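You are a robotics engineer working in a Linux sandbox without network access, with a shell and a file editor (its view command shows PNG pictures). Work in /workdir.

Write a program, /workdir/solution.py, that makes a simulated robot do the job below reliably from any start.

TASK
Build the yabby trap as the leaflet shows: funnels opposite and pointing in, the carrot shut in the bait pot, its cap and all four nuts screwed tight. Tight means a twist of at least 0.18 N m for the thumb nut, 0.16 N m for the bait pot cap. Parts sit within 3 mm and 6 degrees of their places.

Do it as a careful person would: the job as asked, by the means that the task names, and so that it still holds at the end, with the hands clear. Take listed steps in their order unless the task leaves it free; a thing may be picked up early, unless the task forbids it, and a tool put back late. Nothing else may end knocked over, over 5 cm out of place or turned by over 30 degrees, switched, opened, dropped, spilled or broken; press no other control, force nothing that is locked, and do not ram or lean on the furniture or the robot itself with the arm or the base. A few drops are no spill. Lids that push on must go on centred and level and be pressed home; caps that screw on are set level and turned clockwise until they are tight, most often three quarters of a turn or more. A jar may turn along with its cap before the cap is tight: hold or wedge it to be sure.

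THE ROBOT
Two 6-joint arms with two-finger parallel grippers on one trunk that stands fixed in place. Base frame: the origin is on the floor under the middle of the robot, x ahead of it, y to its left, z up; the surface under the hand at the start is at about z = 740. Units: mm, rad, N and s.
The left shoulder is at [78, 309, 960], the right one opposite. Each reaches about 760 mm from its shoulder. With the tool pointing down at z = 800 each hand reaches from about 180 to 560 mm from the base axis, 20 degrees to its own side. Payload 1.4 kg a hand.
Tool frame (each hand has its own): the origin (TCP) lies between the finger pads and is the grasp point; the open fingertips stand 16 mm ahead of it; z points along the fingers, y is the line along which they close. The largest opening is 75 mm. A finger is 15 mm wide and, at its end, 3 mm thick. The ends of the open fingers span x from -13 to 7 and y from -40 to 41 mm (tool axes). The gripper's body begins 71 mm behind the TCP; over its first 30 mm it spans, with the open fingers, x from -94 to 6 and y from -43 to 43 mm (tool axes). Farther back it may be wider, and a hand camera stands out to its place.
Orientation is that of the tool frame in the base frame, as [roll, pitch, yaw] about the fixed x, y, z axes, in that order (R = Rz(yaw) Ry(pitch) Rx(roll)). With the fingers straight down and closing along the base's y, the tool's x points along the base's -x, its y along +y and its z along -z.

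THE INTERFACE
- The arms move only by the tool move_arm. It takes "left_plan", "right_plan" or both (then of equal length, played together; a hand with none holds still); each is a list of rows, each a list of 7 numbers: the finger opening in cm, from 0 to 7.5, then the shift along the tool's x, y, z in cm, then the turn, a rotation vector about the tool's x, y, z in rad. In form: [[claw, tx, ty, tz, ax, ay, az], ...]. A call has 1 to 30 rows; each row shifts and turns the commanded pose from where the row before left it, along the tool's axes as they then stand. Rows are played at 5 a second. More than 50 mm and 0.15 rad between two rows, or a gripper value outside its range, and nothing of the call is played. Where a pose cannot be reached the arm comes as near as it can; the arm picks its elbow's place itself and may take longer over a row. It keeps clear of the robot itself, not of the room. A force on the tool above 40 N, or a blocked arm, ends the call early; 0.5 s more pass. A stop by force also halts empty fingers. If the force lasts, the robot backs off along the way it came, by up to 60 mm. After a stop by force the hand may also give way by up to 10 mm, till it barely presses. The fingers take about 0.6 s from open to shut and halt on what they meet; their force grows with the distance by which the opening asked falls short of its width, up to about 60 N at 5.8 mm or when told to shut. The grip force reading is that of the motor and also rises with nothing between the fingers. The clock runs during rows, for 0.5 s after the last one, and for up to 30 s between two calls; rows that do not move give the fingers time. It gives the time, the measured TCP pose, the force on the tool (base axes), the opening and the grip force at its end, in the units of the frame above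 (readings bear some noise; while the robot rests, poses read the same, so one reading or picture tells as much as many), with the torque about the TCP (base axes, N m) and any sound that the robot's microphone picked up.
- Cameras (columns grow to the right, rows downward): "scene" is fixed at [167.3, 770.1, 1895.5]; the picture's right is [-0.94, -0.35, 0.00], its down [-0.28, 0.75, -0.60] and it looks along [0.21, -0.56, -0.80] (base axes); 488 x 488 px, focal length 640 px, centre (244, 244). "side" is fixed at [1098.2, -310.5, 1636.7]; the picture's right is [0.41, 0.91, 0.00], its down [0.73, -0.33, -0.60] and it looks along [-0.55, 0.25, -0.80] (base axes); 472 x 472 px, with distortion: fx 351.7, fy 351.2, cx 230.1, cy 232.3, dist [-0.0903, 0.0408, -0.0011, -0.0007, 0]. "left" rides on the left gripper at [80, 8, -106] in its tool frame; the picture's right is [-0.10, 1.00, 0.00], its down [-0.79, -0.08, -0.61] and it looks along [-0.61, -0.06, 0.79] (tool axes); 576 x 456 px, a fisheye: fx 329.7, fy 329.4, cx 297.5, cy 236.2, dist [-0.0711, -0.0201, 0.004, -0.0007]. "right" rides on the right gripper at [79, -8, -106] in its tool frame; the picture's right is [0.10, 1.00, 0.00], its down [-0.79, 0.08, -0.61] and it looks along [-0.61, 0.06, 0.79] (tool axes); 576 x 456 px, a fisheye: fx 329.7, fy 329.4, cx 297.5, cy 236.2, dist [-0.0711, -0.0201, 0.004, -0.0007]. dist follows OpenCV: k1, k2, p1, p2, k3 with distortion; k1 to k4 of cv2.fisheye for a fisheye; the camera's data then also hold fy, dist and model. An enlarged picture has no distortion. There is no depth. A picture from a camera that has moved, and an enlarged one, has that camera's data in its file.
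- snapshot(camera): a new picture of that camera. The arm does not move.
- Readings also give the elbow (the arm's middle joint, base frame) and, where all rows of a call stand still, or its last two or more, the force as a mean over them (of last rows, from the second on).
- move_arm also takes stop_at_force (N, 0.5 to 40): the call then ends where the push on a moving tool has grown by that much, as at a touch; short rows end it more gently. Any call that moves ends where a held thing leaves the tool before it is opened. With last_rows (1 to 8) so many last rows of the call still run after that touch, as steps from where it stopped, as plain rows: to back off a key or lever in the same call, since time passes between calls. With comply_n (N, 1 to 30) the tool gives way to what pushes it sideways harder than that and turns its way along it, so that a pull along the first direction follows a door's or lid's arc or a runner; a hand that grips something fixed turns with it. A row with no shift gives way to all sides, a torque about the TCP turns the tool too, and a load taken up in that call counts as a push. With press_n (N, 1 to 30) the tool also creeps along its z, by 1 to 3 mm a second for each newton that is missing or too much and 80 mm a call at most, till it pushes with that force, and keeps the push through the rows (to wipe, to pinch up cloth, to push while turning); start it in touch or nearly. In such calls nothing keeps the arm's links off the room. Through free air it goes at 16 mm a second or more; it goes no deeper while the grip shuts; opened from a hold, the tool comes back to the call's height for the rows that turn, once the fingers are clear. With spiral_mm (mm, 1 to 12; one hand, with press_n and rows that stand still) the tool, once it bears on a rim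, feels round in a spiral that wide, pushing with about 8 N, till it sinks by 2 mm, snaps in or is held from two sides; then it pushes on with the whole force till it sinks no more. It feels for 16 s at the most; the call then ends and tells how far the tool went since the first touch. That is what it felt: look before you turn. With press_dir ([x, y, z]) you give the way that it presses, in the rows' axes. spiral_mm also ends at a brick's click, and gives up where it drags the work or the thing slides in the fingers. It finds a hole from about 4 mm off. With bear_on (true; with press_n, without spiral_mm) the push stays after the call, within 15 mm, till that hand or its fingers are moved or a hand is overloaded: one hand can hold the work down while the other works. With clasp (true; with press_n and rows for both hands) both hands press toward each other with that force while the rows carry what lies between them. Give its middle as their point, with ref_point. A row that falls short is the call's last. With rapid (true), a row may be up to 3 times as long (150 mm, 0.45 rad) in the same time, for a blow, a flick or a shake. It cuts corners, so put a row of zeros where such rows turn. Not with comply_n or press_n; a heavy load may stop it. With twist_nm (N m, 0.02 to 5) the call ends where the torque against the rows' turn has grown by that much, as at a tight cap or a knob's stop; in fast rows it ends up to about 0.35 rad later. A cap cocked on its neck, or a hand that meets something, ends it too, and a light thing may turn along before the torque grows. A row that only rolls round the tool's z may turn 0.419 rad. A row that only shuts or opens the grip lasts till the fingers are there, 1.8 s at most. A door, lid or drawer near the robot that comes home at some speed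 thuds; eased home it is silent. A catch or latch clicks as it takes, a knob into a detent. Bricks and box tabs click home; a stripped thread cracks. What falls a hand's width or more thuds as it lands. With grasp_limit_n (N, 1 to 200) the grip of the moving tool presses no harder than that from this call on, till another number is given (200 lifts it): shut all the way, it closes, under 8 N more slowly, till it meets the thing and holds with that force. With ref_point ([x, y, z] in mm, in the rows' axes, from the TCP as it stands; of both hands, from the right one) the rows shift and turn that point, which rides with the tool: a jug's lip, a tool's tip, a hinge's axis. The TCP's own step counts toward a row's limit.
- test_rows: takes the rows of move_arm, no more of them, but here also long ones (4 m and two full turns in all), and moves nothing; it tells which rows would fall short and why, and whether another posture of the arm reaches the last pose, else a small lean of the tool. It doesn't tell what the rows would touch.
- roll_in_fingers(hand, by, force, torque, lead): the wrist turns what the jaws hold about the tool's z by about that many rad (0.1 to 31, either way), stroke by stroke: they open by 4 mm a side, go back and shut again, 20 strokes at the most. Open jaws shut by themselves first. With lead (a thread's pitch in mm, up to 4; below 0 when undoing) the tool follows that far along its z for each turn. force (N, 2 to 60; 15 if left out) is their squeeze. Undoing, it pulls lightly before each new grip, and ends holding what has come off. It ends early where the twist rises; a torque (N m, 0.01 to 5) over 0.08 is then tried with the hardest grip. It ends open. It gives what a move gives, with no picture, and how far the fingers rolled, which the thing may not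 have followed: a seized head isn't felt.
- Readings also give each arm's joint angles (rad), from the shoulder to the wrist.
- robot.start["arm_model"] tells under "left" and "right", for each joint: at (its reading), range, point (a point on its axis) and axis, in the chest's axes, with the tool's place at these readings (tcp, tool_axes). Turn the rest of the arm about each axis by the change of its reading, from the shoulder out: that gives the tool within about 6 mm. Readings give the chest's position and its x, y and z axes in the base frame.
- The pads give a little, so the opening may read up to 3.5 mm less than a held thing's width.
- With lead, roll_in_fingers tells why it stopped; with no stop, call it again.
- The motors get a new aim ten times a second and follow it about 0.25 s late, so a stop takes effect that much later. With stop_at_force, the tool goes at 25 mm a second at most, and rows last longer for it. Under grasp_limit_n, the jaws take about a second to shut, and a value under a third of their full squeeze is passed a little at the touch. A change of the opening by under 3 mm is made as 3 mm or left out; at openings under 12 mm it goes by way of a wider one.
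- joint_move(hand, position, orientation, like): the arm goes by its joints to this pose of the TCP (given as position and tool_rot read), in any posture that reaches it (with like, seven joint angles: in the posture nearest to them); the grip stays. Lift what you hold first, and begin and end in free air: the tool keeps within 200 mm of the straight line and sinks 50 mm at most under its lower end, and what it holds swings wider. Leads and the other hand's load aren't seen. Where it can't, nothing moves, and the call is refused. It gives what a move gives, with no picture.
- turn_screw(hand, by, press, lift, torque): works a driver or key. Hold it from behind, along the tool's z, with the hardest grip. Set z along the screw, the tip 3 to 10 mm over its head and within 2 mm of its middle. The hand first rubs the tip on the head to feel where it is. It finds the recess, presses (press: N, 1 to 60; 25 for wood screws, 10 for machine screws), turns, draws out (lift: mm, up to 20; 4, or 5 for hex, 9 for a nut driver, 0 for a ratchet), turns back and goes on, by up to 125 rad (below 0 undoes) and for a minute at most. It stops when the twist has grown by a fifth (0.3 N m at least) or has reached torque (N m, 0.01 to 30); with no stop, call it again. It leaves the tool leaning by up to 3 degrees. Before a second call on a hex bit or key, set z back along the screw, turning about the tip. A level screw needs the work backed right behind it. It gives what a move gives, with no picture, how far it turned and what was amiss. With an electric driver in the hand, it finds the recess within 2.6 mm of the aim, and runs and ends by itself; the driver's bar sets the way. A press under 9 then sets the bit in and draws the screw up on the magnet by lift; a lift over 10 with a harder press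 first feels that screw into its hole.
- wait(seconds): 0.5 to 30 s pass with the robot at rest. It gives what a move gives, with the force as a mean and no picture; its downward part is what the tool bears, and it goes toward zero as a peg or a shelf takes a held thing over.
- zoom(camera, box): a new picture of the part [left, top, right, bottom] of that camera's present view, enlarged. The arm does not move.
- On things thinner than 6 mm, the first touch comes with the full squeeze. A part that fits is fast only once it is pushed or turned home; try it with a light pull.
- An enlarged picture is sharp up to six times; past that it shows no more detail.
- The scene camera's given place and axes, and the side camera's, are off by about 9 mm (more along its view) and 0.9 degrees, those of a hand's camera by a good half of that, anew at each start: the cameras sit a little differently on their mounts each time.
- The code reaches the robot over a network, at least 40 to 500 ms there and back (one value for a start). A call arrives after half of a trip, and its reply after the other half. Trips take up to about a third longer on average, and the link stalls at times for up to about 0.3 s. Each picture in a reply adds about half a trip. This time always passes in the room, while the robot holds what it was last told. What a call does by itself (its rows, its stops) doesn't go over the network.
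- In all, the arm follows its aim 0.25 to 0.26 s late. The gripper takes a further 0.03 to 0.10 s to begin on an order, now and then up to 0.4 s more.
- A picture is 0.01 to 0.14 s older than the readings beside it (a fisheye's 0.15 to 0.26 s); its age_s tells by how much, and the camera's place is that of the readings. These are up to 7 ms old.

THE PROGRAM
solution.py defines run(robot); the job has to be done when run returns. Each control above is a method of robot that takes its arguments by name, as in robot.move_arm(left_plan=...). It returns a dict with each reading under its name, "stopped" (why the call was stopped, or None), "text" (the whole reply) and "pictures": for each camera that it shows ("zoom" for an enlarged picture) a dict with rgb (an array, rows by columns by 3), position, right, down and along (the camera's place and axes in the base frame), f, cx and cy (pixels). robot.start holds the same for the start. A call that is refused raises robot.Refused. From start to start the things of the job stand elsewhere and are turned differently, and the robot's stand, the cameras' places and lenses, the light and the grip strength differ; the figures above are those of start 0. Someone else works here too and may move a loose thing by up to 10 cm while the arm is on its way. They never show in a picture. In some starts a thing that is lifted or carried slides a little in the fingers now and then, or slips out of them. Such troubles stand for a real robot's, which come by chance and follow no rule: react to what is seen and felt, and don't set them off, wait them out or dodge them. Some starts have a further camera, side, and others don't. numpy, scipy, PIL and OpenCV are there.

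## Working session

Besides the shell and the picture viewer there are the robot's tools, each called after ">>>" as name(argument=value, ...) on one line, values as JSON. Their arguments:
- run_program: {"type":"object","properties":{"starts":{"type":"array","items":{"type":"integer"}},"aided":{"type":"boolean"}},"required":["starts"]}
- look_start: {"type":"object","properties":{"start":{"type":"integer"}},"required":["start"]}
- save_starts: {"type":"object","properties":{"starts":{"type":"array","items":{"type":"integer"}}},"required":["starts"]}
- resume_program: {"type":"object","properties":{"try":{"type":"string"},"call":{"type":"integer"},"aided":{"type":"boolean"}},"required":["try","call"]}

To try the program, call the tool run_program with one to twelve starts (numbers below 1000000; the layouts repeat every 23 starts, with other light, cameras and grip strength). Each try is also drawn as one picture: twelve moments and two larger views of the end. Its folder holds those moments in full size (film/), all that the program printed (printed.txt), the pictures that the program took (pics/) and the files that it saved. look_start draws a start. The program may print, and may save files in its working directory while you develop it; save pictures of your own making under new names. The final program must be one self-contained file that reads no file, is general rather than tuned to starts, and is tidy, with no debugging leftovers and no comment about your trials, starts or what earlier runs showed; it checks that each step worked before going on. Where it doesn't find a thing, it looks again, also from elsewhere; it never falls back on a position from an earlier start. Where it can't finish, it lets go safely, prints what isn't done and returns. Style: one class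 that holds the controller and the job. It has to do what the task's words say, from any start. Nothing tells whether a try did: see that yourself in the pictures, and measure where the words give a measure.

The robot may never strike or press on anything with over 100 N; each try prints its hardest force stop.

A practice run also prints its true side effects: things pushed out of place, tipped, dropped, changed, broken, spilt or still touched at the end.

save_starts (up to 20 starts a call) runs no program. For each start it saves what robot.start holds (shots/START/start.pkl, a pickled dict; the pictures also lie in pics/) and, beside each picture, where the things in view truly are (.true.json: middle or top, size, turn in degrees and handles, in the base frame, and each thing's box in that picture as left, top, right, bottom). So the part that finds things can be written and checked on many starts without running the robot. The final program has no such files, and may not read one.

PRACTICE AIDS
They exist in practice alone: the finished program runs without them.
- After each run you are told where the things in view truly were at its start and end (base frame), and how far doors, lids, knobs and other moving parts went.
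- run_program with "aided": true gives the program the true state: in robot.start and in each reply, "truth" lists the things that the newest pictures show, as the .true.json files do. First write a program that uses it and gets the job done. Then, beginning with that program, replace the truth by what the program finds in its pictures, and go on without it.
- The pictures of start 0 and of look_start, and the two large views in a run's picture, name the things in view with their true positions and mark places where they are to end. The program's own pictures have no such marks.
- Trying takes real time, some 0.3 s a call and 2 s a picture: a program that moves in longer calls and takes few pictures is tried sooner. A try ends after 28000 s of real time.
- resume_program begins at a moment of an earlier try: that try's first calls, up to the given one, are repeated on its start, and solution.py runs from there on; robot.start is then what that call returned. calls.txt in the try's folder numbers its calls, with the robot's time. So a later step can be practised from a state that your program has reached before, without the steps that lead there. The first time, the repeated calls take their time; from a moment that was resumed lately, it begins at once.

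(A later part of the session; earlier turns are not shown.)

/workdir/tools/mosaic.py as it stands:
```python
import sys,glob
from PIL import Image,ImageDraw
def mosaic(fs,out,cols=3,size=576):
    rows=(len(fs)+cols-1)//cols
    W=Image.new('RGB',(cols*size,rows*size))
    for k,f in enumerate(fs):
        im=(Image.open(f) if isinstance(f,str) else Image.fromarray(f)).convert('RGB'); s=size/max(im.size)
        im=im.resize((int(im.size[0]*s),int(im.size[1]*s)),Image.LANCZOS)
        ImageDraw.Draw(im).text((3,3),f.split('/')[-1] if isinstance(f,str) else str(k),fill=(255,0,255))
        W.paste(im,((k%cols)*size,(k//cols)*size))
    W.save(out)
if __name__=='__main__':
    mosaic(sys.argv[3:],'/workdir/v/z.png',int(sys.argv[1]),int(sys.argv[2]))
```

```bash
cd /workdir; for r in 317 319 320 323; do echo == $r; grep -n "SETBACK\|STOPPED\|TEXT\|> press_again\|> lose\|> set_aside" runs/039_start$r/log.txt | grep -v "torque grew" | cut -c1-200 ; done
```

```text
== 317
245:  68  107    > set_aside nut@381,119 A(21, 4, 4)
251:  70  119      > lose nut@381,119 is not where it was
253:  70  119     < take SETBACK the nut is not where it was
254:  70  119    < set_aside SETBACK the nut is not where it was
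255:  70  119   < haul SETBACK the nut is not where it was
256:  70  119  < place_base SETBACK the nut is not where it was
306:  75  122    > set_aside nut@467,-169 A(21, 4, 4)
666: 234  431     TEXT left hand out of reach, approached as far as the arm can: row 11 (row 11: the arm would meet the robot's body; short by 3.0 mm and 0.035 rad)
672: 237  434    TEXT left hand out of reach, approached as far as the arm can: row 1 (row 1: the arm would meet the robot's body; short by 4.0 mm and 0.017 rad)
687: 242  442  < mount SETBACK the post stands 4 mm too high
691: 242  442   > press_again post@198,90
707: 254  464     TEXT left hand out of reach, approached as far as the arm can: row 11 (row 11: the arm would meet the robot's body; short by 4.0 mm and 0.035 rad)
== 319
293:  79  102     > lose post@591,-94 has been moved
383: 104  129    > set_aside nut@366,-53 A(21, 4, 4)
427: 124  163    > set_aside nut@344,115 A(21, 4, 4)
802: 290  458  < mount SETBACK the post stands 8 mm too high
806: 290  458   > press_again post@429,-112
== 320
276:  76   93     > lose post@711,306 has been moved
419: 116  137    > set_aside cap@417,-24 A(21, 4, 4)
462: 132  168    > set_aside nut@306,-90 A(21, 4, 4)
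505: 148  190    > set_aside nut@385,-146 A(21, 4, 4)
858: 302  468     TEXT left hand out of reach, approached as far as the arm can: row 11 (row 11: the arm would meet the robot's body; short by 3.0 mm and 0.035 rad)
864: 305  471    TEXT left hand out of reach, approached as far as the arm can: row 3 (row 3: the arm would meet the robot's body; short by 10.0 mm and 0.0 rad)
917: 316  489     > lose post@307,-683 is not where it was
919: 316  489    < take SETBACK the post is not where it was
920: 316  489   < fetch SETBACK the post is not where it was
921: 316  489  < mount SETBACK the post is not where it was
1034: 347  526     > lose post@434,-151 has been moved
1139: 389  594     > lose post@435,-153 has been moved
1288: 442  680     TEXT left hand out of reach, approached as far as the arm can: row 2 (row 2: the arm would meet the robot's body; short by 4.0 mm and 0.0 rad)
== 323
227:  62   73    > set_aside cap@377,-145 A(21, 4, 4)
270:  78   96    > set_aside nut@315,120 A(21, 4, 4)
313:  94  118    > set_aside nut@326,-18 A(21, 4, 4)
759: 291  461     TEXT left hand out of reach, approached as far as the arm can: row 11 (row 11: the arm would meet the robot's body; short by 3.0 mm and 0.035 rad)
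763: 292  462     TEXT left hand out of reach, approached as far as the arm can: row 1 (row 1: the arm would meet the robot's body; short by 7.0 mm and 0.035 rad)
894: 346  558     > lose mesh wall@499,346 is not where it was
896: 346  558    < take SETBACK the mesh wall is not where it was
897: 346  558   < fetch SETBACK the mesh wall is not where it was
898: 346  558  < mount SETBACK the mesh wall is not where it was
1109: 425  689   < insert SETBACK the mesh wall did not go in
1110: 425  689  < mount SETBACK the mesh wall did not go in
1299: 497  812   < insert SETBACK the mesh wall did not go in
1300: 497  812  < mount SETBACK the mesh wall did not go in
1493: 569  934   < insert SETBACK the mesh wall did not go in
1494: 569  934  < mount SETBACK the mesh wall did not go in
1692: 645 1055     TEXT left hand out of reach, approached as far as the arm can: row 1 (row 1: the arm would meet the robot's body; short by 12.0 mm and 0.052 rad)
1729: 657 1070     > lose mesh wall@499,291 is not where it was
1731: 657 1070    < take SETBACK the mesh wall is not where it was
1732: 657 1070   < fetch SETBACK the mesh wall is not where it was
1733: 657 1070  < mount SETBACK the mesh wall is not where it was
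```

```bash
cd /workdir; cat tools/vf.py; grep -n "confirm.*post\|fit .* post match\|confirm True" runs/039_start320/log.txt | awk '/> confirm/{buf=$0; next} /fit/{if(buf!="") buf=buf"\n"$0; next} /confirm True/{print buf; buf=""}' | cut -c1-160 | head -60
```

```text
from dev import *
from mosaic import mosaic
run=sys.argv[1]; ims=[]
for n in sys.argv[4:]:
    d=load_fit(run,n); im=overlay(d['pic'],d['fit'],1); cv2.putText(im,n+' '+d['kind']+(' %.2f'%d['fit'].match if d['fit'] else ''),(20,20),0,.6,(0,0,255),2); ims.append(im)
mosaic(ims,'/workdir/v/z.png',int(sys.argv[2]),int(sys.argv[3]))






68:  21   14    > confirm right post@0,0 633.00 338.00 0.00
69:  22   14     fit 36 right post match 0.47 n 134 surprise 2.9 stout 0.1 move [ -0.1  -0.1   1.3 -17.9 -15.5  -0.1]
70:  22   14     fit 37 right post match 0.45 n 132 surprise 2.2 stout 0.3 move [-0.1 -0.1 -1.4 -8.5  3.4 -0. ]
71:  22   14     fit 38 right post match 0.43 n 126 surprise 0.7 stout -0.3 move [-0.   0.  -4.3 -5.9  1.7 -0. ] LOW
107:  32   24   > confirm scene post@2,5 357.00 431.00 0.00
108:  33   24    fit 54 scene post match 0.67 n 145 surprise 2.4 stout 2.3 move [-0.   0.  -0.3 -1.7 -0.1  0.1]
109:  33   24    fit 55 scene post match 0.89 n 144 surprise 1.9 stout 0.2 move [ 0.  -0.  26.6  1.9 -0.6  0.1]
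110:  33   24    fit 56 scene post match 0.88 n 143 surprise 0.6 stout 0.2 move [ 0.  -0.  -3.4  1.4 -1.5  0. ]
122:  35   24   > confirm scene post@0,0 456.00 383.00 0.00
123:  36   24    fit 63 scene post match 0.46 n 142 surprise 3.1 stout 0.6 move [-0.  -0.1  0.1 -3.1 16.2 -0.6]
124:  36   24    fit 64 scene post match 0.40 n 143 surprise 2.4 stout -0.8 move [  0.    0.  -25.6  -6.9  -1.6   0. ] LOW
125:  36   24    fit 65 scene post match 0.59 n 164 surprise 3.0 stout -1.2 move [ 0.  -0.  22.   3.  -8.7  0.4]

188:  54   60    > confirm left post@-1,-5 624.00 521.00 0.00
189:  55   60     fit 98 left post match 0.83 n 247 surprise 1.5 stout 0.3 move [  0.   -0.  -20.6  -0.5  -1.8   0.4]
190:  55   60     fit 99 left post match 0.58 n 239 surprise 1.9 stout 0.4 move [  0.    0.  -11.1   3.7  -6.9   0.1]
191:  55   60     fit 100 left post match 0.83 n 244 surprise 1.0 stout 0.3 move [ 0.  -0.   9.3 -1.9 -0.5  0.5]
193:  55   60    > confirm left post@0,0 531.00 539.00 0.00
194:  56   60     fit 101 left post match 0.89 n 228 surprise 0.9 stout 0.2 move [-0.  -0.   5.4 -0.2  3.   0.1]
195:  56   60     fit 102 left post match 0.89 n 228 surprise 1.9 stout 0.2 move [  0.   -0.  -24.6   1.3   2.7   0.2]
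196:  56   60     fit 103 left post match 0.56 n 214 surprise 2.4 stout 1.7 move [-0.   0.  19.6  4.3  2.3 -0. ]
229:  65   74    > confirm right post@-4,0 693.00 284.00 0.00
230:  66   74     fit 121 right post match 0.81 n 114 surprise 3.6 stout -0.8 move [-0.   0.  21.2 17.5 22.4 -0.3]
231:  66   74     fit 122 right post match 0.51 n 113 surprise 3.3 stout -1.0 move [  0.   -0.  -13.3  35.    8.6   0.2]
232:  66   74     fit 123 right post match 0.73 n 131 surprise 4.2 stout 0.2 move [-0.   0.   9.3 22.3  4.6 -0. ]
410: 115  137       > confirm left post@711,305 303.00 -733.00 0.00
411: 116  137        fit 231 left post match 0.72 n 70 surprise 2.1 stout -1.4 move [-0.   0.  -6.6 -0.9 38.6  0. ]
412: 116  137        fit 232 left post match 0.65 n 82 surprise 3.7 stout 2.6 move [-0.   0.1 22.1 71.5 95.1  1.3]
413: 116  137        fit 233 left post match 0.62 n 80 surprise 3.4 stout 2.5 move [ -0.    0.1  -7.8 110.1  46.9   1.4]
1002: 342  526      > confirm left post@307,-683 453.00 -148.00 0.00
1003: 343  526       fit 544 left post match 0.34 n 151 surprise 2.2 stout 1.0 move [ -0.    0.   10.5   2.4 -12.   -0. ] LOW
1004: 343  526       fit 545 left post match 0.18 n 212 surprise 2.1 stout -0.4 move [-0.  -0.  19.2  5.5 -9.6 -0. ] LOW
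1005: 343  526       fit 546 left post match 0.82 n 99 surprise 4.5 stout -0.8 move [  0.    0.    3.6 -12.3  14.5   0. ]
1058: 353  526       > confirm left post@434,-151 453.00 -148.00 0.00
1059: 354  526        fit 581 left post match 0.34 n 137 surprise 2.0 stout -0.1 move [ -0.    0.    4.9   1.  -11.5  -0. ] LOW
1060: 354  526        fit 582 left post match 0.18 n 212 surprise 2.3 stout -0.7 move [-0.  -0.  21.7  5.7 -8.5 -0. ] LOW
1061: 354  526        fit 583 left post match 0.80 n 99 surprise 4.3 stout -0.3 move [  0.    0.    3.6 -13.5  11.9   0. ]
1240: 418  635        > confirm left post@435,-153 669.00 539.00 0.00
1241: 419  635         fit 672 left post match 0.88 n 144 surprise 0.8 stout 0.4 move [ 0.  -0.  -9.7  1.2 -0.2  0.2]
1242: 419  635         fit 673 left post match 0.58 n 146 surprise 2.3 stout 1.5 move [-0.  -0.  14.8  0.8  5.7  0.1]
1243: 419  635         fit 674 left post match 0.90 n 144 surprise 1.5 stout 0.4 move [-0.  -0.  20.4  0.3 -0.9  0.3]
```

```bash
cd /workdir; sed -n 745,835p runs/039_start319/log.txt | cut -c1-210 | grep -v "fit .* scene\|fit .* side"
```

```text
 258  398     > go left P(307 492 870 y177 t44) P(328 491 849 y177 t44) P(349 490 827 y177 t44) P(349 490 857 y177 t44)
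 261  407     fit 409 left post match 0.67 n 225 surprise 1.5 stout -0.0 move [-0.1 -0.1 -0.1 -0.2  0.1  0.7]
 261  407     fit 410 left post match 0.62 n 280 surprise 2.4 stout 0.1 move [-0.1 -0.1  1.3 -0.3  0.4  0.7]
 261  407     fit 411 left post match 0.63 n 280 surprise 1.3 stout -0.0 move [-0.1 -0.2  1.6 -0.5  0.5  0.8]
 264  411     fit 412 left post match 0.64 n 183 surprise 1.5 stout -0.1 move [-0.1 -0.1 -0.1  0.6  0.1  0.5]
 264  411     fit 413 left post match 0.66 n 182 surprise 1.0 stout -0.1 move [-0.1 -0.1 -0.2  0.6  0.1  0.5]
 264  411     fit 414 left post match 0.66 n 182 surprise 0.7 stout -0.1 move [-0.1 -0.4 -0.4  0.7  0.   0.5]
 265  414     grip 0 l tcp [348.7 491.2 826.7] lag [-1 -7 -2  3  2 -3] F [-1.5, -0.9, 1.1] T [0.04, 0.01, 0.02] gap 21.4 58.5
 266  415   < fetch post@355,492 
 266  415   > insert left
 266  415    > go left P(429 -107 994 y91 t44) P(429 -107 969 y91 t44) P(430 -107 837 y91 t44)
 268  424    > aim_at left P(430 -112 894 y-89 t0) [left]
 269  424     fit 415 left base match 0.87 n 52 surprise 1.7 stout -0.4 move [-0.  -0.  -0.  -0.6 -1.6  0.2]
 269  424     fit 416 left post match 0.96 n 100 surprise 1.0 stout -0.1 move [-0.9 -0.4 -0.1  0.  -1.2  0.1]
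 270  424     fit 417 left base match 0.97 n 52 surprise 1.2 stout -0.5 move [ 0.   0.1  0.1 -0.3  0.2 -0.2]
 270  424     fit 418 left post match 0.80 n 146 surprise 1.2 stout -0.1 move [-0.  -0.  -0.3 -0.   0.1  0. ]
 270  424    < aim_at True 
 271  426    > aim_at left P(429 -113 882 y-89 t0) [left]
 272  426     fit 419 left base match 0.94 n 78 surprise 1.4 stout -0.5 move [-0.1 -0.   0.   0.2 -0.5  0.4]
 272  426     fit 420 left post match 0.94 n 102 surprise 0.4 stout -0.1 move [ 0.   0.2  0.1 -0.3 -0.   0.2]
 273  426     fit 421 left base match 0.99 n 70 surprise 1.2 stout -0.5 move [-0.  -0.   0.   0.2 -0.   0.1]
 273  426     fit 422 left post match 0.83 n 144 surprise 1.1 stout -0.2 move [-0.  -0.  -0.2  0.   0.1  0. ]
 273  426    < aim_at True 
 273  426    > tap_in left P(429 -113 882 y-89 t0)
 274  428     pushed miss [ 1.9 -1.   3.8] l tcp [ 430.9 -109.   969.3] lag [  4 -28  28 -27   9   1] F [8.4, -5.9, 3.5] T [0.14, 0.06, -0.03] gap 21.3 58.1
 274  428     > wiggle left P(429 -113 882 y-89 t0) 0
 275  429      pushed miss [1.8 0.2 0.2] l tcp [ 430.9 -107.8  968.7] lag [ 1 -6  7 15 16  2] F [0.1, -0.4, -0.6] T [-0.08, -0.01, -0.05] gap 21.3 58.1
 275  429     < wiggle [ 2.  -0.1  0.3] 
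 275  429     > wiggle left P(431 -113 882 y-89 t0) 2
 276  436      pushed miss [-1.8  0.8 -7.5] l tcp [ 429.4 -107.2  960.9] lag [ 2  4 -6 15  3 -1] F [-4.4, 4.0, -2.3] T [-0.12, -0.06, -0.01] gap 21.3 58.1
 276  436     < wiggle [-3.3  1.9 -7.5] 
 276  436    < tap_in True 
 277  437    grip 0 l tcp [ 429.  -107.6  961. ] lag [ 1  4 -5 14  3 -1] F [-2.1, 2.7, -1.4] T [-0.11, -0.09, 0.0] gap 21.8 14.0
 277  437    > lower left P(429 -113 750 y-89 t0)
 278  438     pushed miss [ 0.7  1.2 -6.7] l tcp [ 430.  -106.8  929.3] lag [  1 -26  14  -4  13  -5] F [4.9, -6.0, -0.2] T [-0.03, 0.04, -0.02] gap 21.8 14.4
 279  440     pushed miss [-0.8  1.1 -1.9] l tcp [ 428.4 -106.8  902.4] lag [  2   6  14 -11   3   2] F [-4.8, 5.1, 0.4] T [-0.01, 0.03, -0.01] gap 21.7 14.6
 280  441     pushed miss [-0.6  1.3 -3.1] l tcp [ 428.6 -106.7  874.2] lag [-3  8  4  1 -5 -5] F [-7.2, 5.7, 0.3] T [0.02, 0.06, -0.04] gap 21.8 14.4
 281  442     pushed miss [-0.2  1.5 -1.2] l tcp [ 429.  -106.5  847.9] lag [  0   7  14 -11  -1  -5] F [-0.9, -0.2, 1.8] T [0.03, 0.03, 0.11] gap 21.7 14.2
 282  444     pushed miss [0.1 1.4 0.2] l tcp [ 429.2 -106.5  836.6] lag [-2 14  4  0  2 -1] F [-0.5, 1.3, 2.0] T [0.11, 0.08, 0.02] gap 21.7 14.3
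 282  444    > wiggle left P(429 -113 750 y-89 t0) 1.50 0.03 2.00
 283  450     pushed miss [ 0.1  2.  -0. ] l tcp [ 429.2 -105.9  836.4] lag [-5  9 14 25 27 -5] F [1.6, -1.4, 2.0] T [-0.03, 0.07, -0.02] gap 21.7 14.2
 283  450    < wiggle [-0.7  2.3 -0. ] 
 283  450   > release left
 284  451    pushed miss [-0.3 -0.5  1. ] l tcp [ 428.9 -106.4  837.4] lag [-3 -4 -7  9 -4  0] F [-3.9, 2.4, -0.4] T [-0.11, -0.05, -0.05] gap 21.7 14.2
 285  452    grip 48 l tcp [ 429.2 -106.2  837.5] lag [-1 -4 -8 10  1  1] F [-2.6, 1.1, -0.5] T [0.0, -0.05, 0.07] gap 47.7 0.1
 286  454   > height_over_seat post@429,-112
 287  454    fit 423 left base match 0.88 n 172 surprise 0.6 stout -0.2 move [ 0.   0.  -0.  -0.1  0.5  0. ]
 287  454    fit 424 left post match 0.78 n 98 surprise 2.5 stout 0.1 move [-0.   0.   0.2  0.  -0.   7.6]
 288  454    fit 425 right base match 0.87 n 173 surprise 0.6 stout -0.2 move [-0.  -0.   0.1 -0.2 -0.1 -0.2]
 288  454    fit 426 right post match 0.70 n 52 surprise 0.4 stout -0.2 move [ 0.  -0.   0.1 -0.1 -0.1  0. ]
 288  454    fit 427 right post match 0.71 n 52 surprise 0.4 stout -0.2 move [-0.  -0.1  0.2 -0.  -0.2  0.1]
 288  454    fit 428 right post match 0.78 n 53 surprise 1.8 stout -0.5 move [ 0.3  0.1  0.2  4.6 -4.6 -1.8]
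 288  454    > view left [post@429,-112 base@316,-1] [ 429.4 -112.6  806. ] [170 350]
 289  458    < view True 
 290  458    fit 429 left base match 0.75 n 274 surprise 1.6 stout 0.2 move [-0.1  0.1 -0.   0.2  0.1 -0.3]
 290  458    fit 430 left post match 0.74 n 98 surprise 1.4 stout -0.8 move [ 0.  -0.   0.9 -0.1  0.3  0. ]
 290  458   < height_over_seat 7.60 
 290  458  < mount SETBACK the post stands 8 mm too high
 290  458  > recover
 290  458   > search
 290  458  > mount post
 290  458   > press_again post@429,-112
 290  458    > take post@429,-112 choice(right tilt 30 at [-0.  -3.6 88.3] goal P(430 -112 750 y-89 t0) cost 0.78)
 290  458     > go right P(396 -113 898 y-178 t30) P(411 -113 872 y-178 t30) P(426 -112 846 y-178 t30) P(426 -112 876 y-178 t30)
 290  458      > rest left
 291  465      < rest True 
 293  470     fit 431 right post match 0.71 n 229 surprise 1.7 stout -0.0 move [-0.1 -0.1 -0.8 -0.1 -0.9 -0.2]
 293  470     fit 432 right post match 0.71 n 229 surprise 1.4 stout -0.1 move [-0.1 -0.1 -0.9 -0.1 -1.  -0.1]
 293  470     fit 433 right post match 0.88 n 209 surprise 3.4 stout -0.3 move [-0.1 -0.1 -0.8 -0.  -2.1 -6.5]
 296  474     fit 434 right post match 0.89 n 202 surprise 2.2 stout -0.3 move [-0.  -0.  -0.4 -0.2  0.2 -0.9]
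 297  476     grip 0 r tcp [ 423.  -112.5  839.5] lag [ 5 10 -7  0  2  3] F [-1.9, -3.3, 0.0] T [0.0, -0.03, 0.05] gap 21.3 57.9
 298  478    > aim_at right P(429 -113 757 y-89 t0) [right]
 299  478     fit 435 right base match 0.92 n 123 surprise 1.6 stout -0.1 move [ 0.  -0.1  0.   0.9 -0.2  0.7]
 299  478     fit 436 right post match 0.86 n 133 surprise 1.6 stout -0.2 move [ 0.4  0.7 -1.2 -0.8  1.  -0.5]
 300  478     fit 437 right base match 0.81 n 311 surprise 1.6 stout -0.5 move [-0.  -0.1 -0.   0.1  0.1  0. ]
 300  478     fit 438 right post match 0.88 n 162 surprise 1.2 stout -0.2 move [ 0.   0.  -0.2 -0.1 -0.   0. ]
 300  478    < aim_at True 
 301  480    grip 0 r tcp [ 422.9 -112.8  846.8] lag [ -3 -14  -9  -6  -3   3] F [-3.1, -1.1, -1.5] T [0.0, -0.05, -0.09] gap 21.8 13.7
 301  480    > lower right P(430 -113 750 y-89 t0)
 302  481     pushed miss [-1.3 -0.4  0.3] r tcp [ 422.4 -112.9  838.9] lag [ 6 17  3 -4 -1 -4] F [0.7, 0.6, 2.8] T [0.01, 0.1, 0.01] gap 21.8 14.5
 302  481    > wiggle right P(430 -113 750 y-89 t0) 1.50 0.03 2.00
 303  488     pushed miss [-1.9 -0.3 -0.5] r tcp [ 421.8 -112.8  838.2] lag [-1 29  9 22 -5 -7] F [-1.7, -0.7, 4.6] T [-0.03, -0.06, -0.05] gap 21.7 14.4
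 303  488    < wiggle [-2.8  0.3 -0.5] 
 303  488    > release right
 304  488     pushed miss [ 0.9 -0.1  1.2] r tcp [ 422.7 -112.9  839.4] lag [ 2 -4  4 -3  5 -4] F [-0.7, 0.5, -1.8] T [0.04, -0.07, -0.06] gap 21.7 14.1
 305  490     grip 48 r tcp [ 422.9 -112.8  839.2] lag [ 0 -3  0  3  4 -3] F [1.9, 0.4, -0.4] T [0.04, 0.03, 0.03] gap 47.7 0.2
 306  492   > height_over_seat post@429,-112
 307  492    fit 439 right base match 0.89 n 204 surprise 1.0 stout -0.1 move [ 0.  -0.   0.  -0.5  0.3  0.3]
 307  492    fit 440 right post match 0.89 n 105 surprise 1.1 stout 0.0 move [ 0.  -0.1  0.5  0.6 -0.   0.2]
 307  492   < height_over_seat 0.16 
 307  492  SAVED s307
```

```bash
cd /workdir/tools; python3 vf.py ../runs/039_start320 3 450 121 231 546 672 55 98; cp ../v/z.png ../v/a.png; python3 vf.py ../runs/039_start319 3 500 424 430 433
```

```text
(no output)
```

View /workdir/v/a.png

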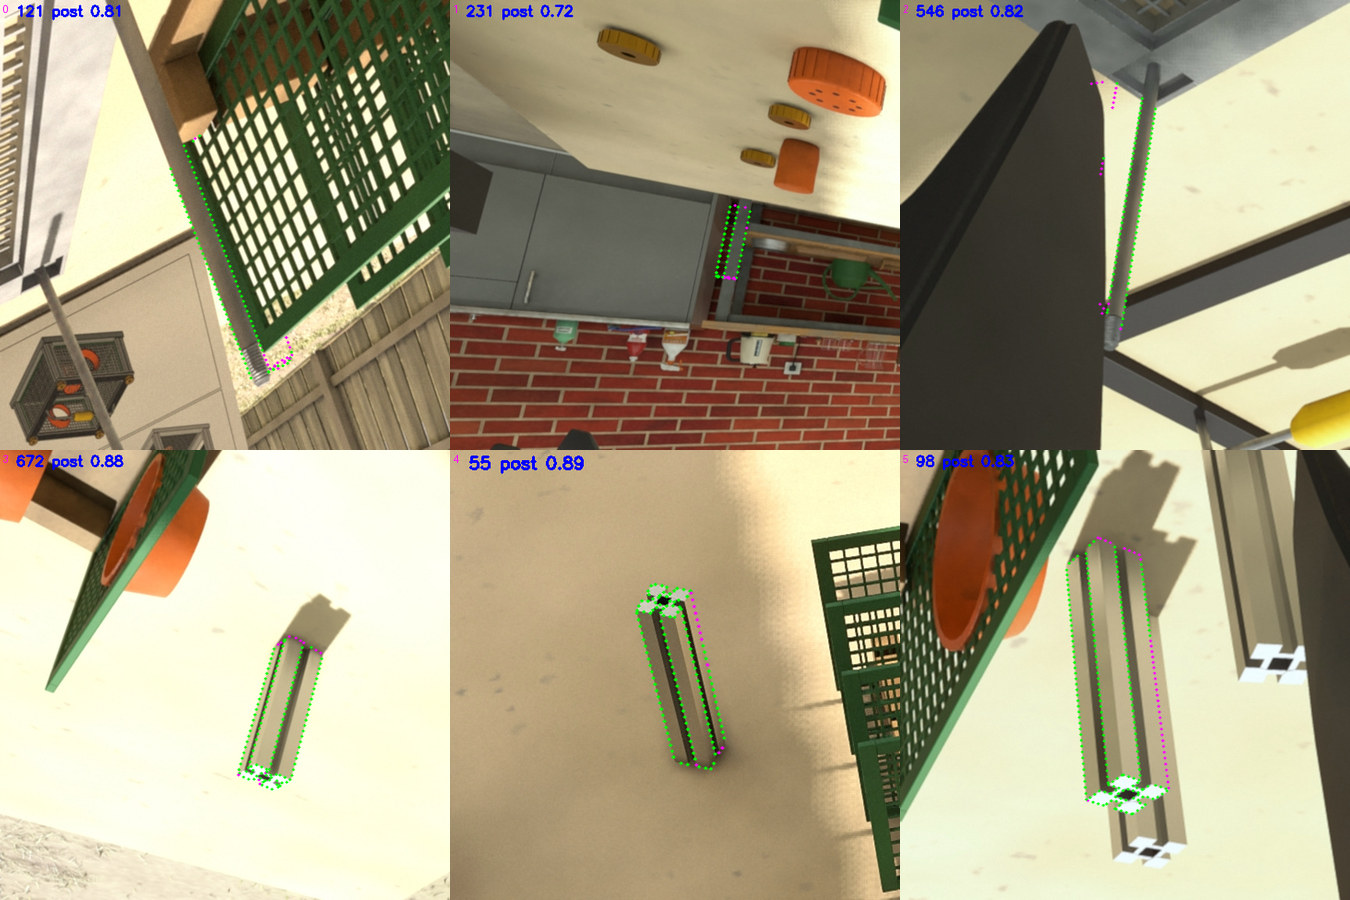

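View /workdir/v/z.png

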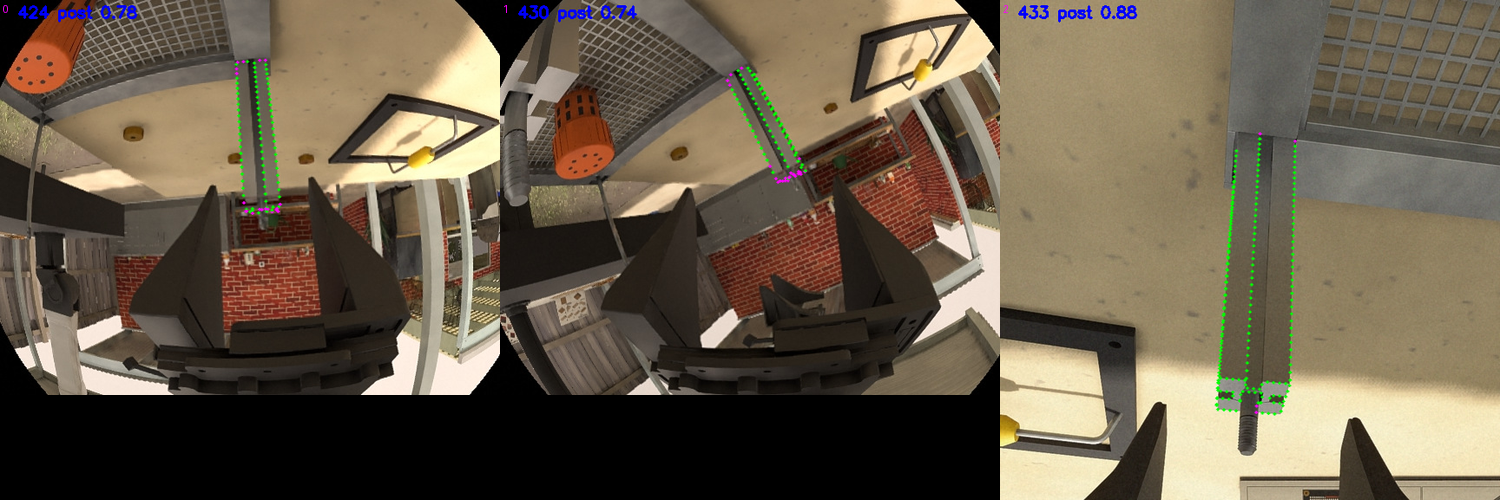

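```bash
cd /workdir; sed -n 880,1000p runs/039_start323/log.txt | cut -c1-210 | grep -v "fit .* scene\|fit .* side"
```

```text
 340  546     > search
 340  546    > take mesh wall@498,345 choice(left tilt 20 at [ -2.1   0.  104.8] goal P(195 27 756 y-89 t0) cost 0.76)
 340  546     > go left P(476 338 909 y-179 t20) P(486 340 881 y-179 t20) P(497 341 853 y-179 t20) P(497 341 898 y-179 t20)
 343  554     fit 448 left mesh wall match 0.81 n 124 surprise 2.7 stout -2.4 move [-1.2  0.   0.4  0.5  0.6 -0.1]
 346  558     fit 449 left mesh wall match 0.41 n 90 surprise 1.0 stout -0.2 move [-0.   0.1 -0.1 -0.2  0.2 -0.6] LOW
 346  558     fit 450 left mesh wall match 0.41 n 90 surprise 0.6 stout -0.2 move [-0.   0.1 -0.1 -0.5  0.3 -0.6] LOW
 346  558     fit 451 left mesh wall match 0.57 n 67 surprise 2.7 stout -2.6 move [-0.4  0.1 -0.2  1.  -1.1 -0.2]
 346  558     > lose mesh wall@499,346 is not where it was
 346  558     < lose the mesh wall is not where it was 
 346  558    < take SETBACK the mesh wall is not where it was
 346  558   < fetch SETBACK the mesh wall is not where it was
 346  558  < mount SETBACK the mesh wall is not where it was
 346  558  > recover
 347  560   > search
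 347  560  > mount mesh wall
 347  560   > fetch mesh wall
 347  560    > recheck
 349  560     > search
 349  560    > take mesh wall@499,346 choice(left tilt 20 at [ -2.1   0.  104.8] goal P(195 27 756 y-89 t0) cost 0.76)
 349  560     > go left P(477 342 909 y-178 t20) P(487 343 881 y-178 t20) P(497 344 853 y-178 t20) P(497 344 898 y-178 t20)
 351  562     fit 464 left mesh wall match 0.82 n 123 surprise 3.8 stout -2.3 move [-2.4  0.  -0.1  0.9 -4.6  0. ]
 353  565     fit 465 left mesh wall match 0.68 n 90 surprise 3.5 stout -3.2 move [-0.2 -0.  -0.1  0.3 -0.5  0. ]
 353  565     fit 466 left mesh wall match 0.68 n 90 surprise 3.2 stout -2.9 move [-0.3  0.  -0.1  0.4 -0.6 -0. ]
 353  565     fit 467 left mesh wall match 0.62 n 68 surprise 3.4 stout -2.4 move [-1.5  0.4 -0.1 -2.1 -2.8 -1.7]
 354  566     grip 0 l tcp [497.4 343.8 851.8] lag [-3  6  3 -2  0 -2] F [0.4, -0.3, 1.7] T [0.06, 0.08, 0.02] gap 2.7 58.4
 355  568   < fetch mesh wall@499,340 
 355  568   > insert left
 355  568    > go left P(195 30 991 y91 t20) P(195 30 966 y91 t20) P(195 30 860 y91 t20)
 357  576    > view right [mesh wall@193,26 base@307,29] [195.2  26.9 862.1] [200 450] [P(195 30 966 y91 t20) P(195 30 860 y91 t20)]
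 358  581    < view True 
 358  581    > aim_at left P(195 27 874 y-89 t0) [right]
 359  581     fit 468 right base match 0.72 n 404 surprise 2.4 stout -0.3 move [ 0.1 -0.  -0.1  0.2  2.4  0.4]
 359  581     fit 469 right base match 0.71 n 420 surprise 1.2 stout -0.2 move [ 0.1 -0.1 -0.1  0.3  2.5  0.3]
 359  581     fit 470 right base match 0.71 n 401 surprise 0.8 stout -0.2 move [ 0.1 -0.  -0.1  0.3  2.5  0.3]
 359  581     fit 471 right mesh wall match 0.77 n 47 surprise 2.0 stout 0.0 move [ 0.4  0.2  0.   0.5 -1.   0.5]
 360  581     fit 472 right base match 0.07 n 240 surprise 1.8 stout -0.3 move [ 0.1  0.1  0.  -0.2 -0.   0.3] LOW
 360  581     fit 473 right mesh wall match 0.92 n 132 surprise 2.7 stout -0.7 move [-0.3  0.  -0.2 -0.6 -0.2  0.2]
 361  581     fit 474 right base match 0.55 n 488 surprise 2.1 stout 0.4 move [ 0.   0.1  0.1 -0.   0.1  0.1]
 361  581     fit 475 right mesh wall match 0.92 n 48 surprise 1.4 stout 0.1 move [-0.1 -0.1 -0.  -0.3 -0.2 -0.1]
 361  581    < aim_at True 
 362  583    > aim_at left P(196 28 862 y-89 t0) [right left]
 363  583     fit 476 right base match 0.71 n 404 surprise 1.2 stout -0.3 move [-0.  -0.  -0.1  0.2 -0.1 -0.1]
 363  583     fit 477 right base match 0.72 n 394 surprise 0.8 stout -0.3 move [-0.  -0.  -0.2  0.2 -0.1 -0.1]
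 363  583     fit 478 right base match 0.72 n 410 surprise 0.8 stout -0.4 move [-0.  -0.  -0.2  0.3 -0.1 -0.1]
 363  583     fit 479 right mesh wall match 0.76 n 47 surprise 0.9 stout -0.6 move [-0.3  0.5 -0.1 -0.6 -0.6 -0.6]
 364  583     fit 480 right base match 0.07 n 228 surprise 1.4 stout -0.1 move [ 0.  -0.   0.1 -0.2 -0.   0.1] LOW
 364  583     fit 481 right mesh wall match 0.90 n 157 surprise 2.7 stout -1.4 move [ 0.3 -0.6 -0.2  0.1  0.3 -0.7]
 365  583     fit 482 right base match 0.56 n 491 surprise 1.9 stout 0.6 move [ 0.   0.   0.1 -0.1  0.2  0.1]
 365  583     fit 483 right mesh wall match 0.80 n 55 surprise 1.6 stout -0.7 move [-0.  -0.1  0.  -0.7 -0.2 -0.1]
 366  583     fit 484 left base match 0.78 n 227 surprise 2.1 stout 0.3 move [ 0.1  0.1 -0.1 -0.6 -0.7 -0.8]
 366  583     fit 485 left mesh wall match 0.86 n 52 surprise 1.5 stout 0.2 move [-0.  -0.   0.1  0.3  0.5  0.1]
 367  583     fit 486 left base match 0.81 n 203 surprise 3.0 stout -0.1 move [-0.   0.1  0.2 -0.1 -0.2 -0.1]
 367  583     fit 487 left mesh wall match 0.96 n 147 surprise 1.3 stout 0.2 move [ 0.  -0.   0.1  0.1  0.2  0. ]
 368  583     fit 488 left base match 0.82 n 199 surprise 2.8 stout -0.0 move [ 0.1 -0.   0.1  0.2  0.   0. ]
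 368  583     fit 489 left mesh wall match 0.98 n 173 surprise 0.5 stout 0.2 move [ 0.  -0.  -0.   0.3  0.1  0.1]
 368  583    < aim_at True 
 368  583    > rock_in left P(196 27 862 y-89 t0) [right]
 369  586     pushed miss [0.4 1.1 6.3] l tcp [195.9  30.6 971.4] lag [  6  15  22 -28  -1   2] F [1.8, -2.0, 7.9] T [0.62, 0.07, -0.04] gap 2.7 57.3
 369  586     > wiggle left P(196 27 862 y-89 t0) 0 0.00
 370  587      pushed miss [0.8 1.8 3.5] l tcp [196.3  31.2 970.6] lag [  2  31  31  -5 -10  -5] F [0.1, -1.7, 9.1] T [0.64, 0.01, 0.06] gap 2.7 58.4
 370  587     < wiggle [1.  2.2 3.9 2.  2.2 3.2] 
 370  587     > wiggle left P(196 27 862 y-89 t0) 2 0.01
 371  594      pushed miss [0.7 2.4 0.9] l tcp [196.3  31.8 968. ] lag [ -5  25  18  -4 -11  -6] F [-1.3, -0.7, 5.1] T [0.46, -0.01, 0.04] gap 2.7 57.7
 371  594     < wiggle [ 0.5  3.6  2.   1.7  3.6 -0.3] 
 371  594     > wiggle left P(196 27 862 y-89 t0) 3.50 0.02
 372  600      pushed miss [-1.1  2.5  0.3] l tcp [194.6  31.9 967.4] lag [-5  6 22 10  0  1] F [1.2, -3.1, 5.0] T [0.32, -0.04, -0.04] gap 2.7 57.8
 372  600     < wiggle [-2.3  3.2  1.  -0.7  3.2 -0.4] 
 372  600     > wiggle left P(196 27 862 y-89 t0) 5 0.03
 373  606      pushed miss [-1.   2.4 -0.1] l tcp [194.7  31.8 967. ] lag [ 1  6 21 11  5  2] F [0.8, -3.4, 4.6] T [0.3, -0.01, 0.0] gap 2.7 57.8
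 373  606     < wiggle [-2.7  2.8  0.4 -1.   2.9 -0.6] 
 373  606     > aim_at left P(196 27 862 y-89 t0) [right]
 374  606      fit 490 right base match 0.69 n 408 surprise 1.5 stout -0.2 move [-0.  -0.  -0.1  0.6  0.2 -0. ]
 374  606      fit 491 right base match 0.72 n 398 surprise 0.7 stout -0.1 move [-0.  -0.  -0.1  0.6  0.3 -0. ]
 374  606      fit 492 right base match 0.71 n 400 surprise 0.7 stout -0.2 move [-0.  -0.  -0.2  0.6  0.3 -0. ]
 374  606      fit 493 right mesh wall match 0.71 n 43 surprise 0.8 stout -0.3 move [-0.1  1.1  0.2 -2.1 -0.2  0.5]
 374  606      fit 494 right mesh wall match 0.82 n 43 surprise 1.0 stout 0.4 move [-0.5  2.6  0.6 -2.9 -0.9  3.2]
 374  606      fit 495 right mesh wall match 0.81 n 42 surprise 1.4 stout -1.1 move [ -1.8   5.2  -0.3 -14.6  -3.7  -7.4]
 375  606      fit 496 right base match 0.55 n 223 surprise 7.8 stout 2.5 move [ 0.  -0.1  0.5 -0.9 -0.4  0.2] LOW
 375  606      fit 497 right mesh wall match 0.86 n 162 surprise 2.1 stout -0.7 move [ 0.1  1.  -0.1 -2.  -0.   0.5]
 376  606      fit 498 right base match 0.59 n 491 surprise 2.3 stout 0.6 move [-0.   0.   0.1  0.2  0.2  0. ]
 376  606      fit 499 right mesh wall match 0.76 n 59 surprise 0.8 stout -0.1 move [-0.1 -0.   0.  -0.1 -0.  -0.1]
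 376  606     < aim_at True 
 376  606    < rock_in False 
 377  608    pushed miss [-0.6  0.7  0. ] l tcp [194.   32.6 982.3] lag [ 2 -7  0 -6  3  5] F [-2.2, 1.3, -3.5] T [-0.01, 0.0, -0.01] gap 2.7 57.8
 378  610    > aim_at left P(196 27 862 y-89 t0) [right left]
 379  610     fit 500 right base match 0.72 n 401 surprise 0.8 stout -0.2 move [-0.  -0.  -0.1  0.  -0.1 -0. ]
 379  610     fit 501 right base match 0.74 n 398 surprise 0.7 stout -0.3 move [-0.   0.  -0.2  0.1 -0.  -0.1]
 379  610     fit 502 right base match 0.72 n 409 surprise 0.6 stout -0.3 move [-0.  -0.  -0.2  0.1 -0.  -0. ]
 379  610     fit 503 right mesh wall match 0.81 n 47 surprise 1.3 stout 0.0 move [0.3 0.  0.1 0.1 0.1 0.9]
 380  610     fit 504 right base match 0.53 n 220 surprise 8.2 stout 2.5 move [ 0.  -0.   0.5 -0.9 -0.4  0.1] LOW
 380  610     fit 505 right mesh wall match 0.89 n 157 surprise 1.2 stout 0.5 move [ 0.1 -0.1 -0.1  0.5  0.3 -0.1]
 381  610     fit 506 right base match 0.57 n 492 surprise 2.1 stout 0.5 move [-0.   0.   0.1  0.1  0.2  0. ]
 381  610     fit 507 right mesh wall match 0.79 n 55 surprise 1.1 stout 0.3 move [-0.1 -0.   0.   0.2  0.1 -0. ]
 382  610     fit 508 left base match 0.80 n 224 surprise 1.5 stout 0.2 move [ 0.   0.  -0.1 -0.6 -0.4 -0.3]
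 382  610     fit 509 left mesh wall match 0.86 n 52 surprise 0.8 stout -0.7 move [-0.   0.  -0.  -0.1  0.  -0.1]
 383  610     fit 510 left base match 0.81 n 200 surprise 2.8 stout -0.1 move [-0.   0.   0.2 -0.2 -0.1  0.1]
 383  610     fit 511 left mesh wall match 0.95 n 146 surprise 1.4 stout -0.7 move [-0.   0.   0.  -0.2  0.1 -0.1]
 384  610     fit 512 left base match 0.76 n 201 surprise 2.6 stout 0.0 move [ 0.  -0.   0.1  0.2  0.   0. ]
 384  610     fit 513 left mesh wall match 0.98 n 187 surprise 0.9 stout -0.7 move [-0.   0.  -0.  -0.2 -0.  -0.1]
 384  610    < aim_at True 
 384  610    > rock_in left P(196 27 862 y-89 t0) [right]
 385  613     pushed miss [0.3 1.2 7.2] l tcp [196.   31.2 970.7] lag [  6   7  26 -33  -1   3] F [2.6, -1.5, 5.9] T [0.48, 0.04, -0.06] gap 2.7 57.6
```

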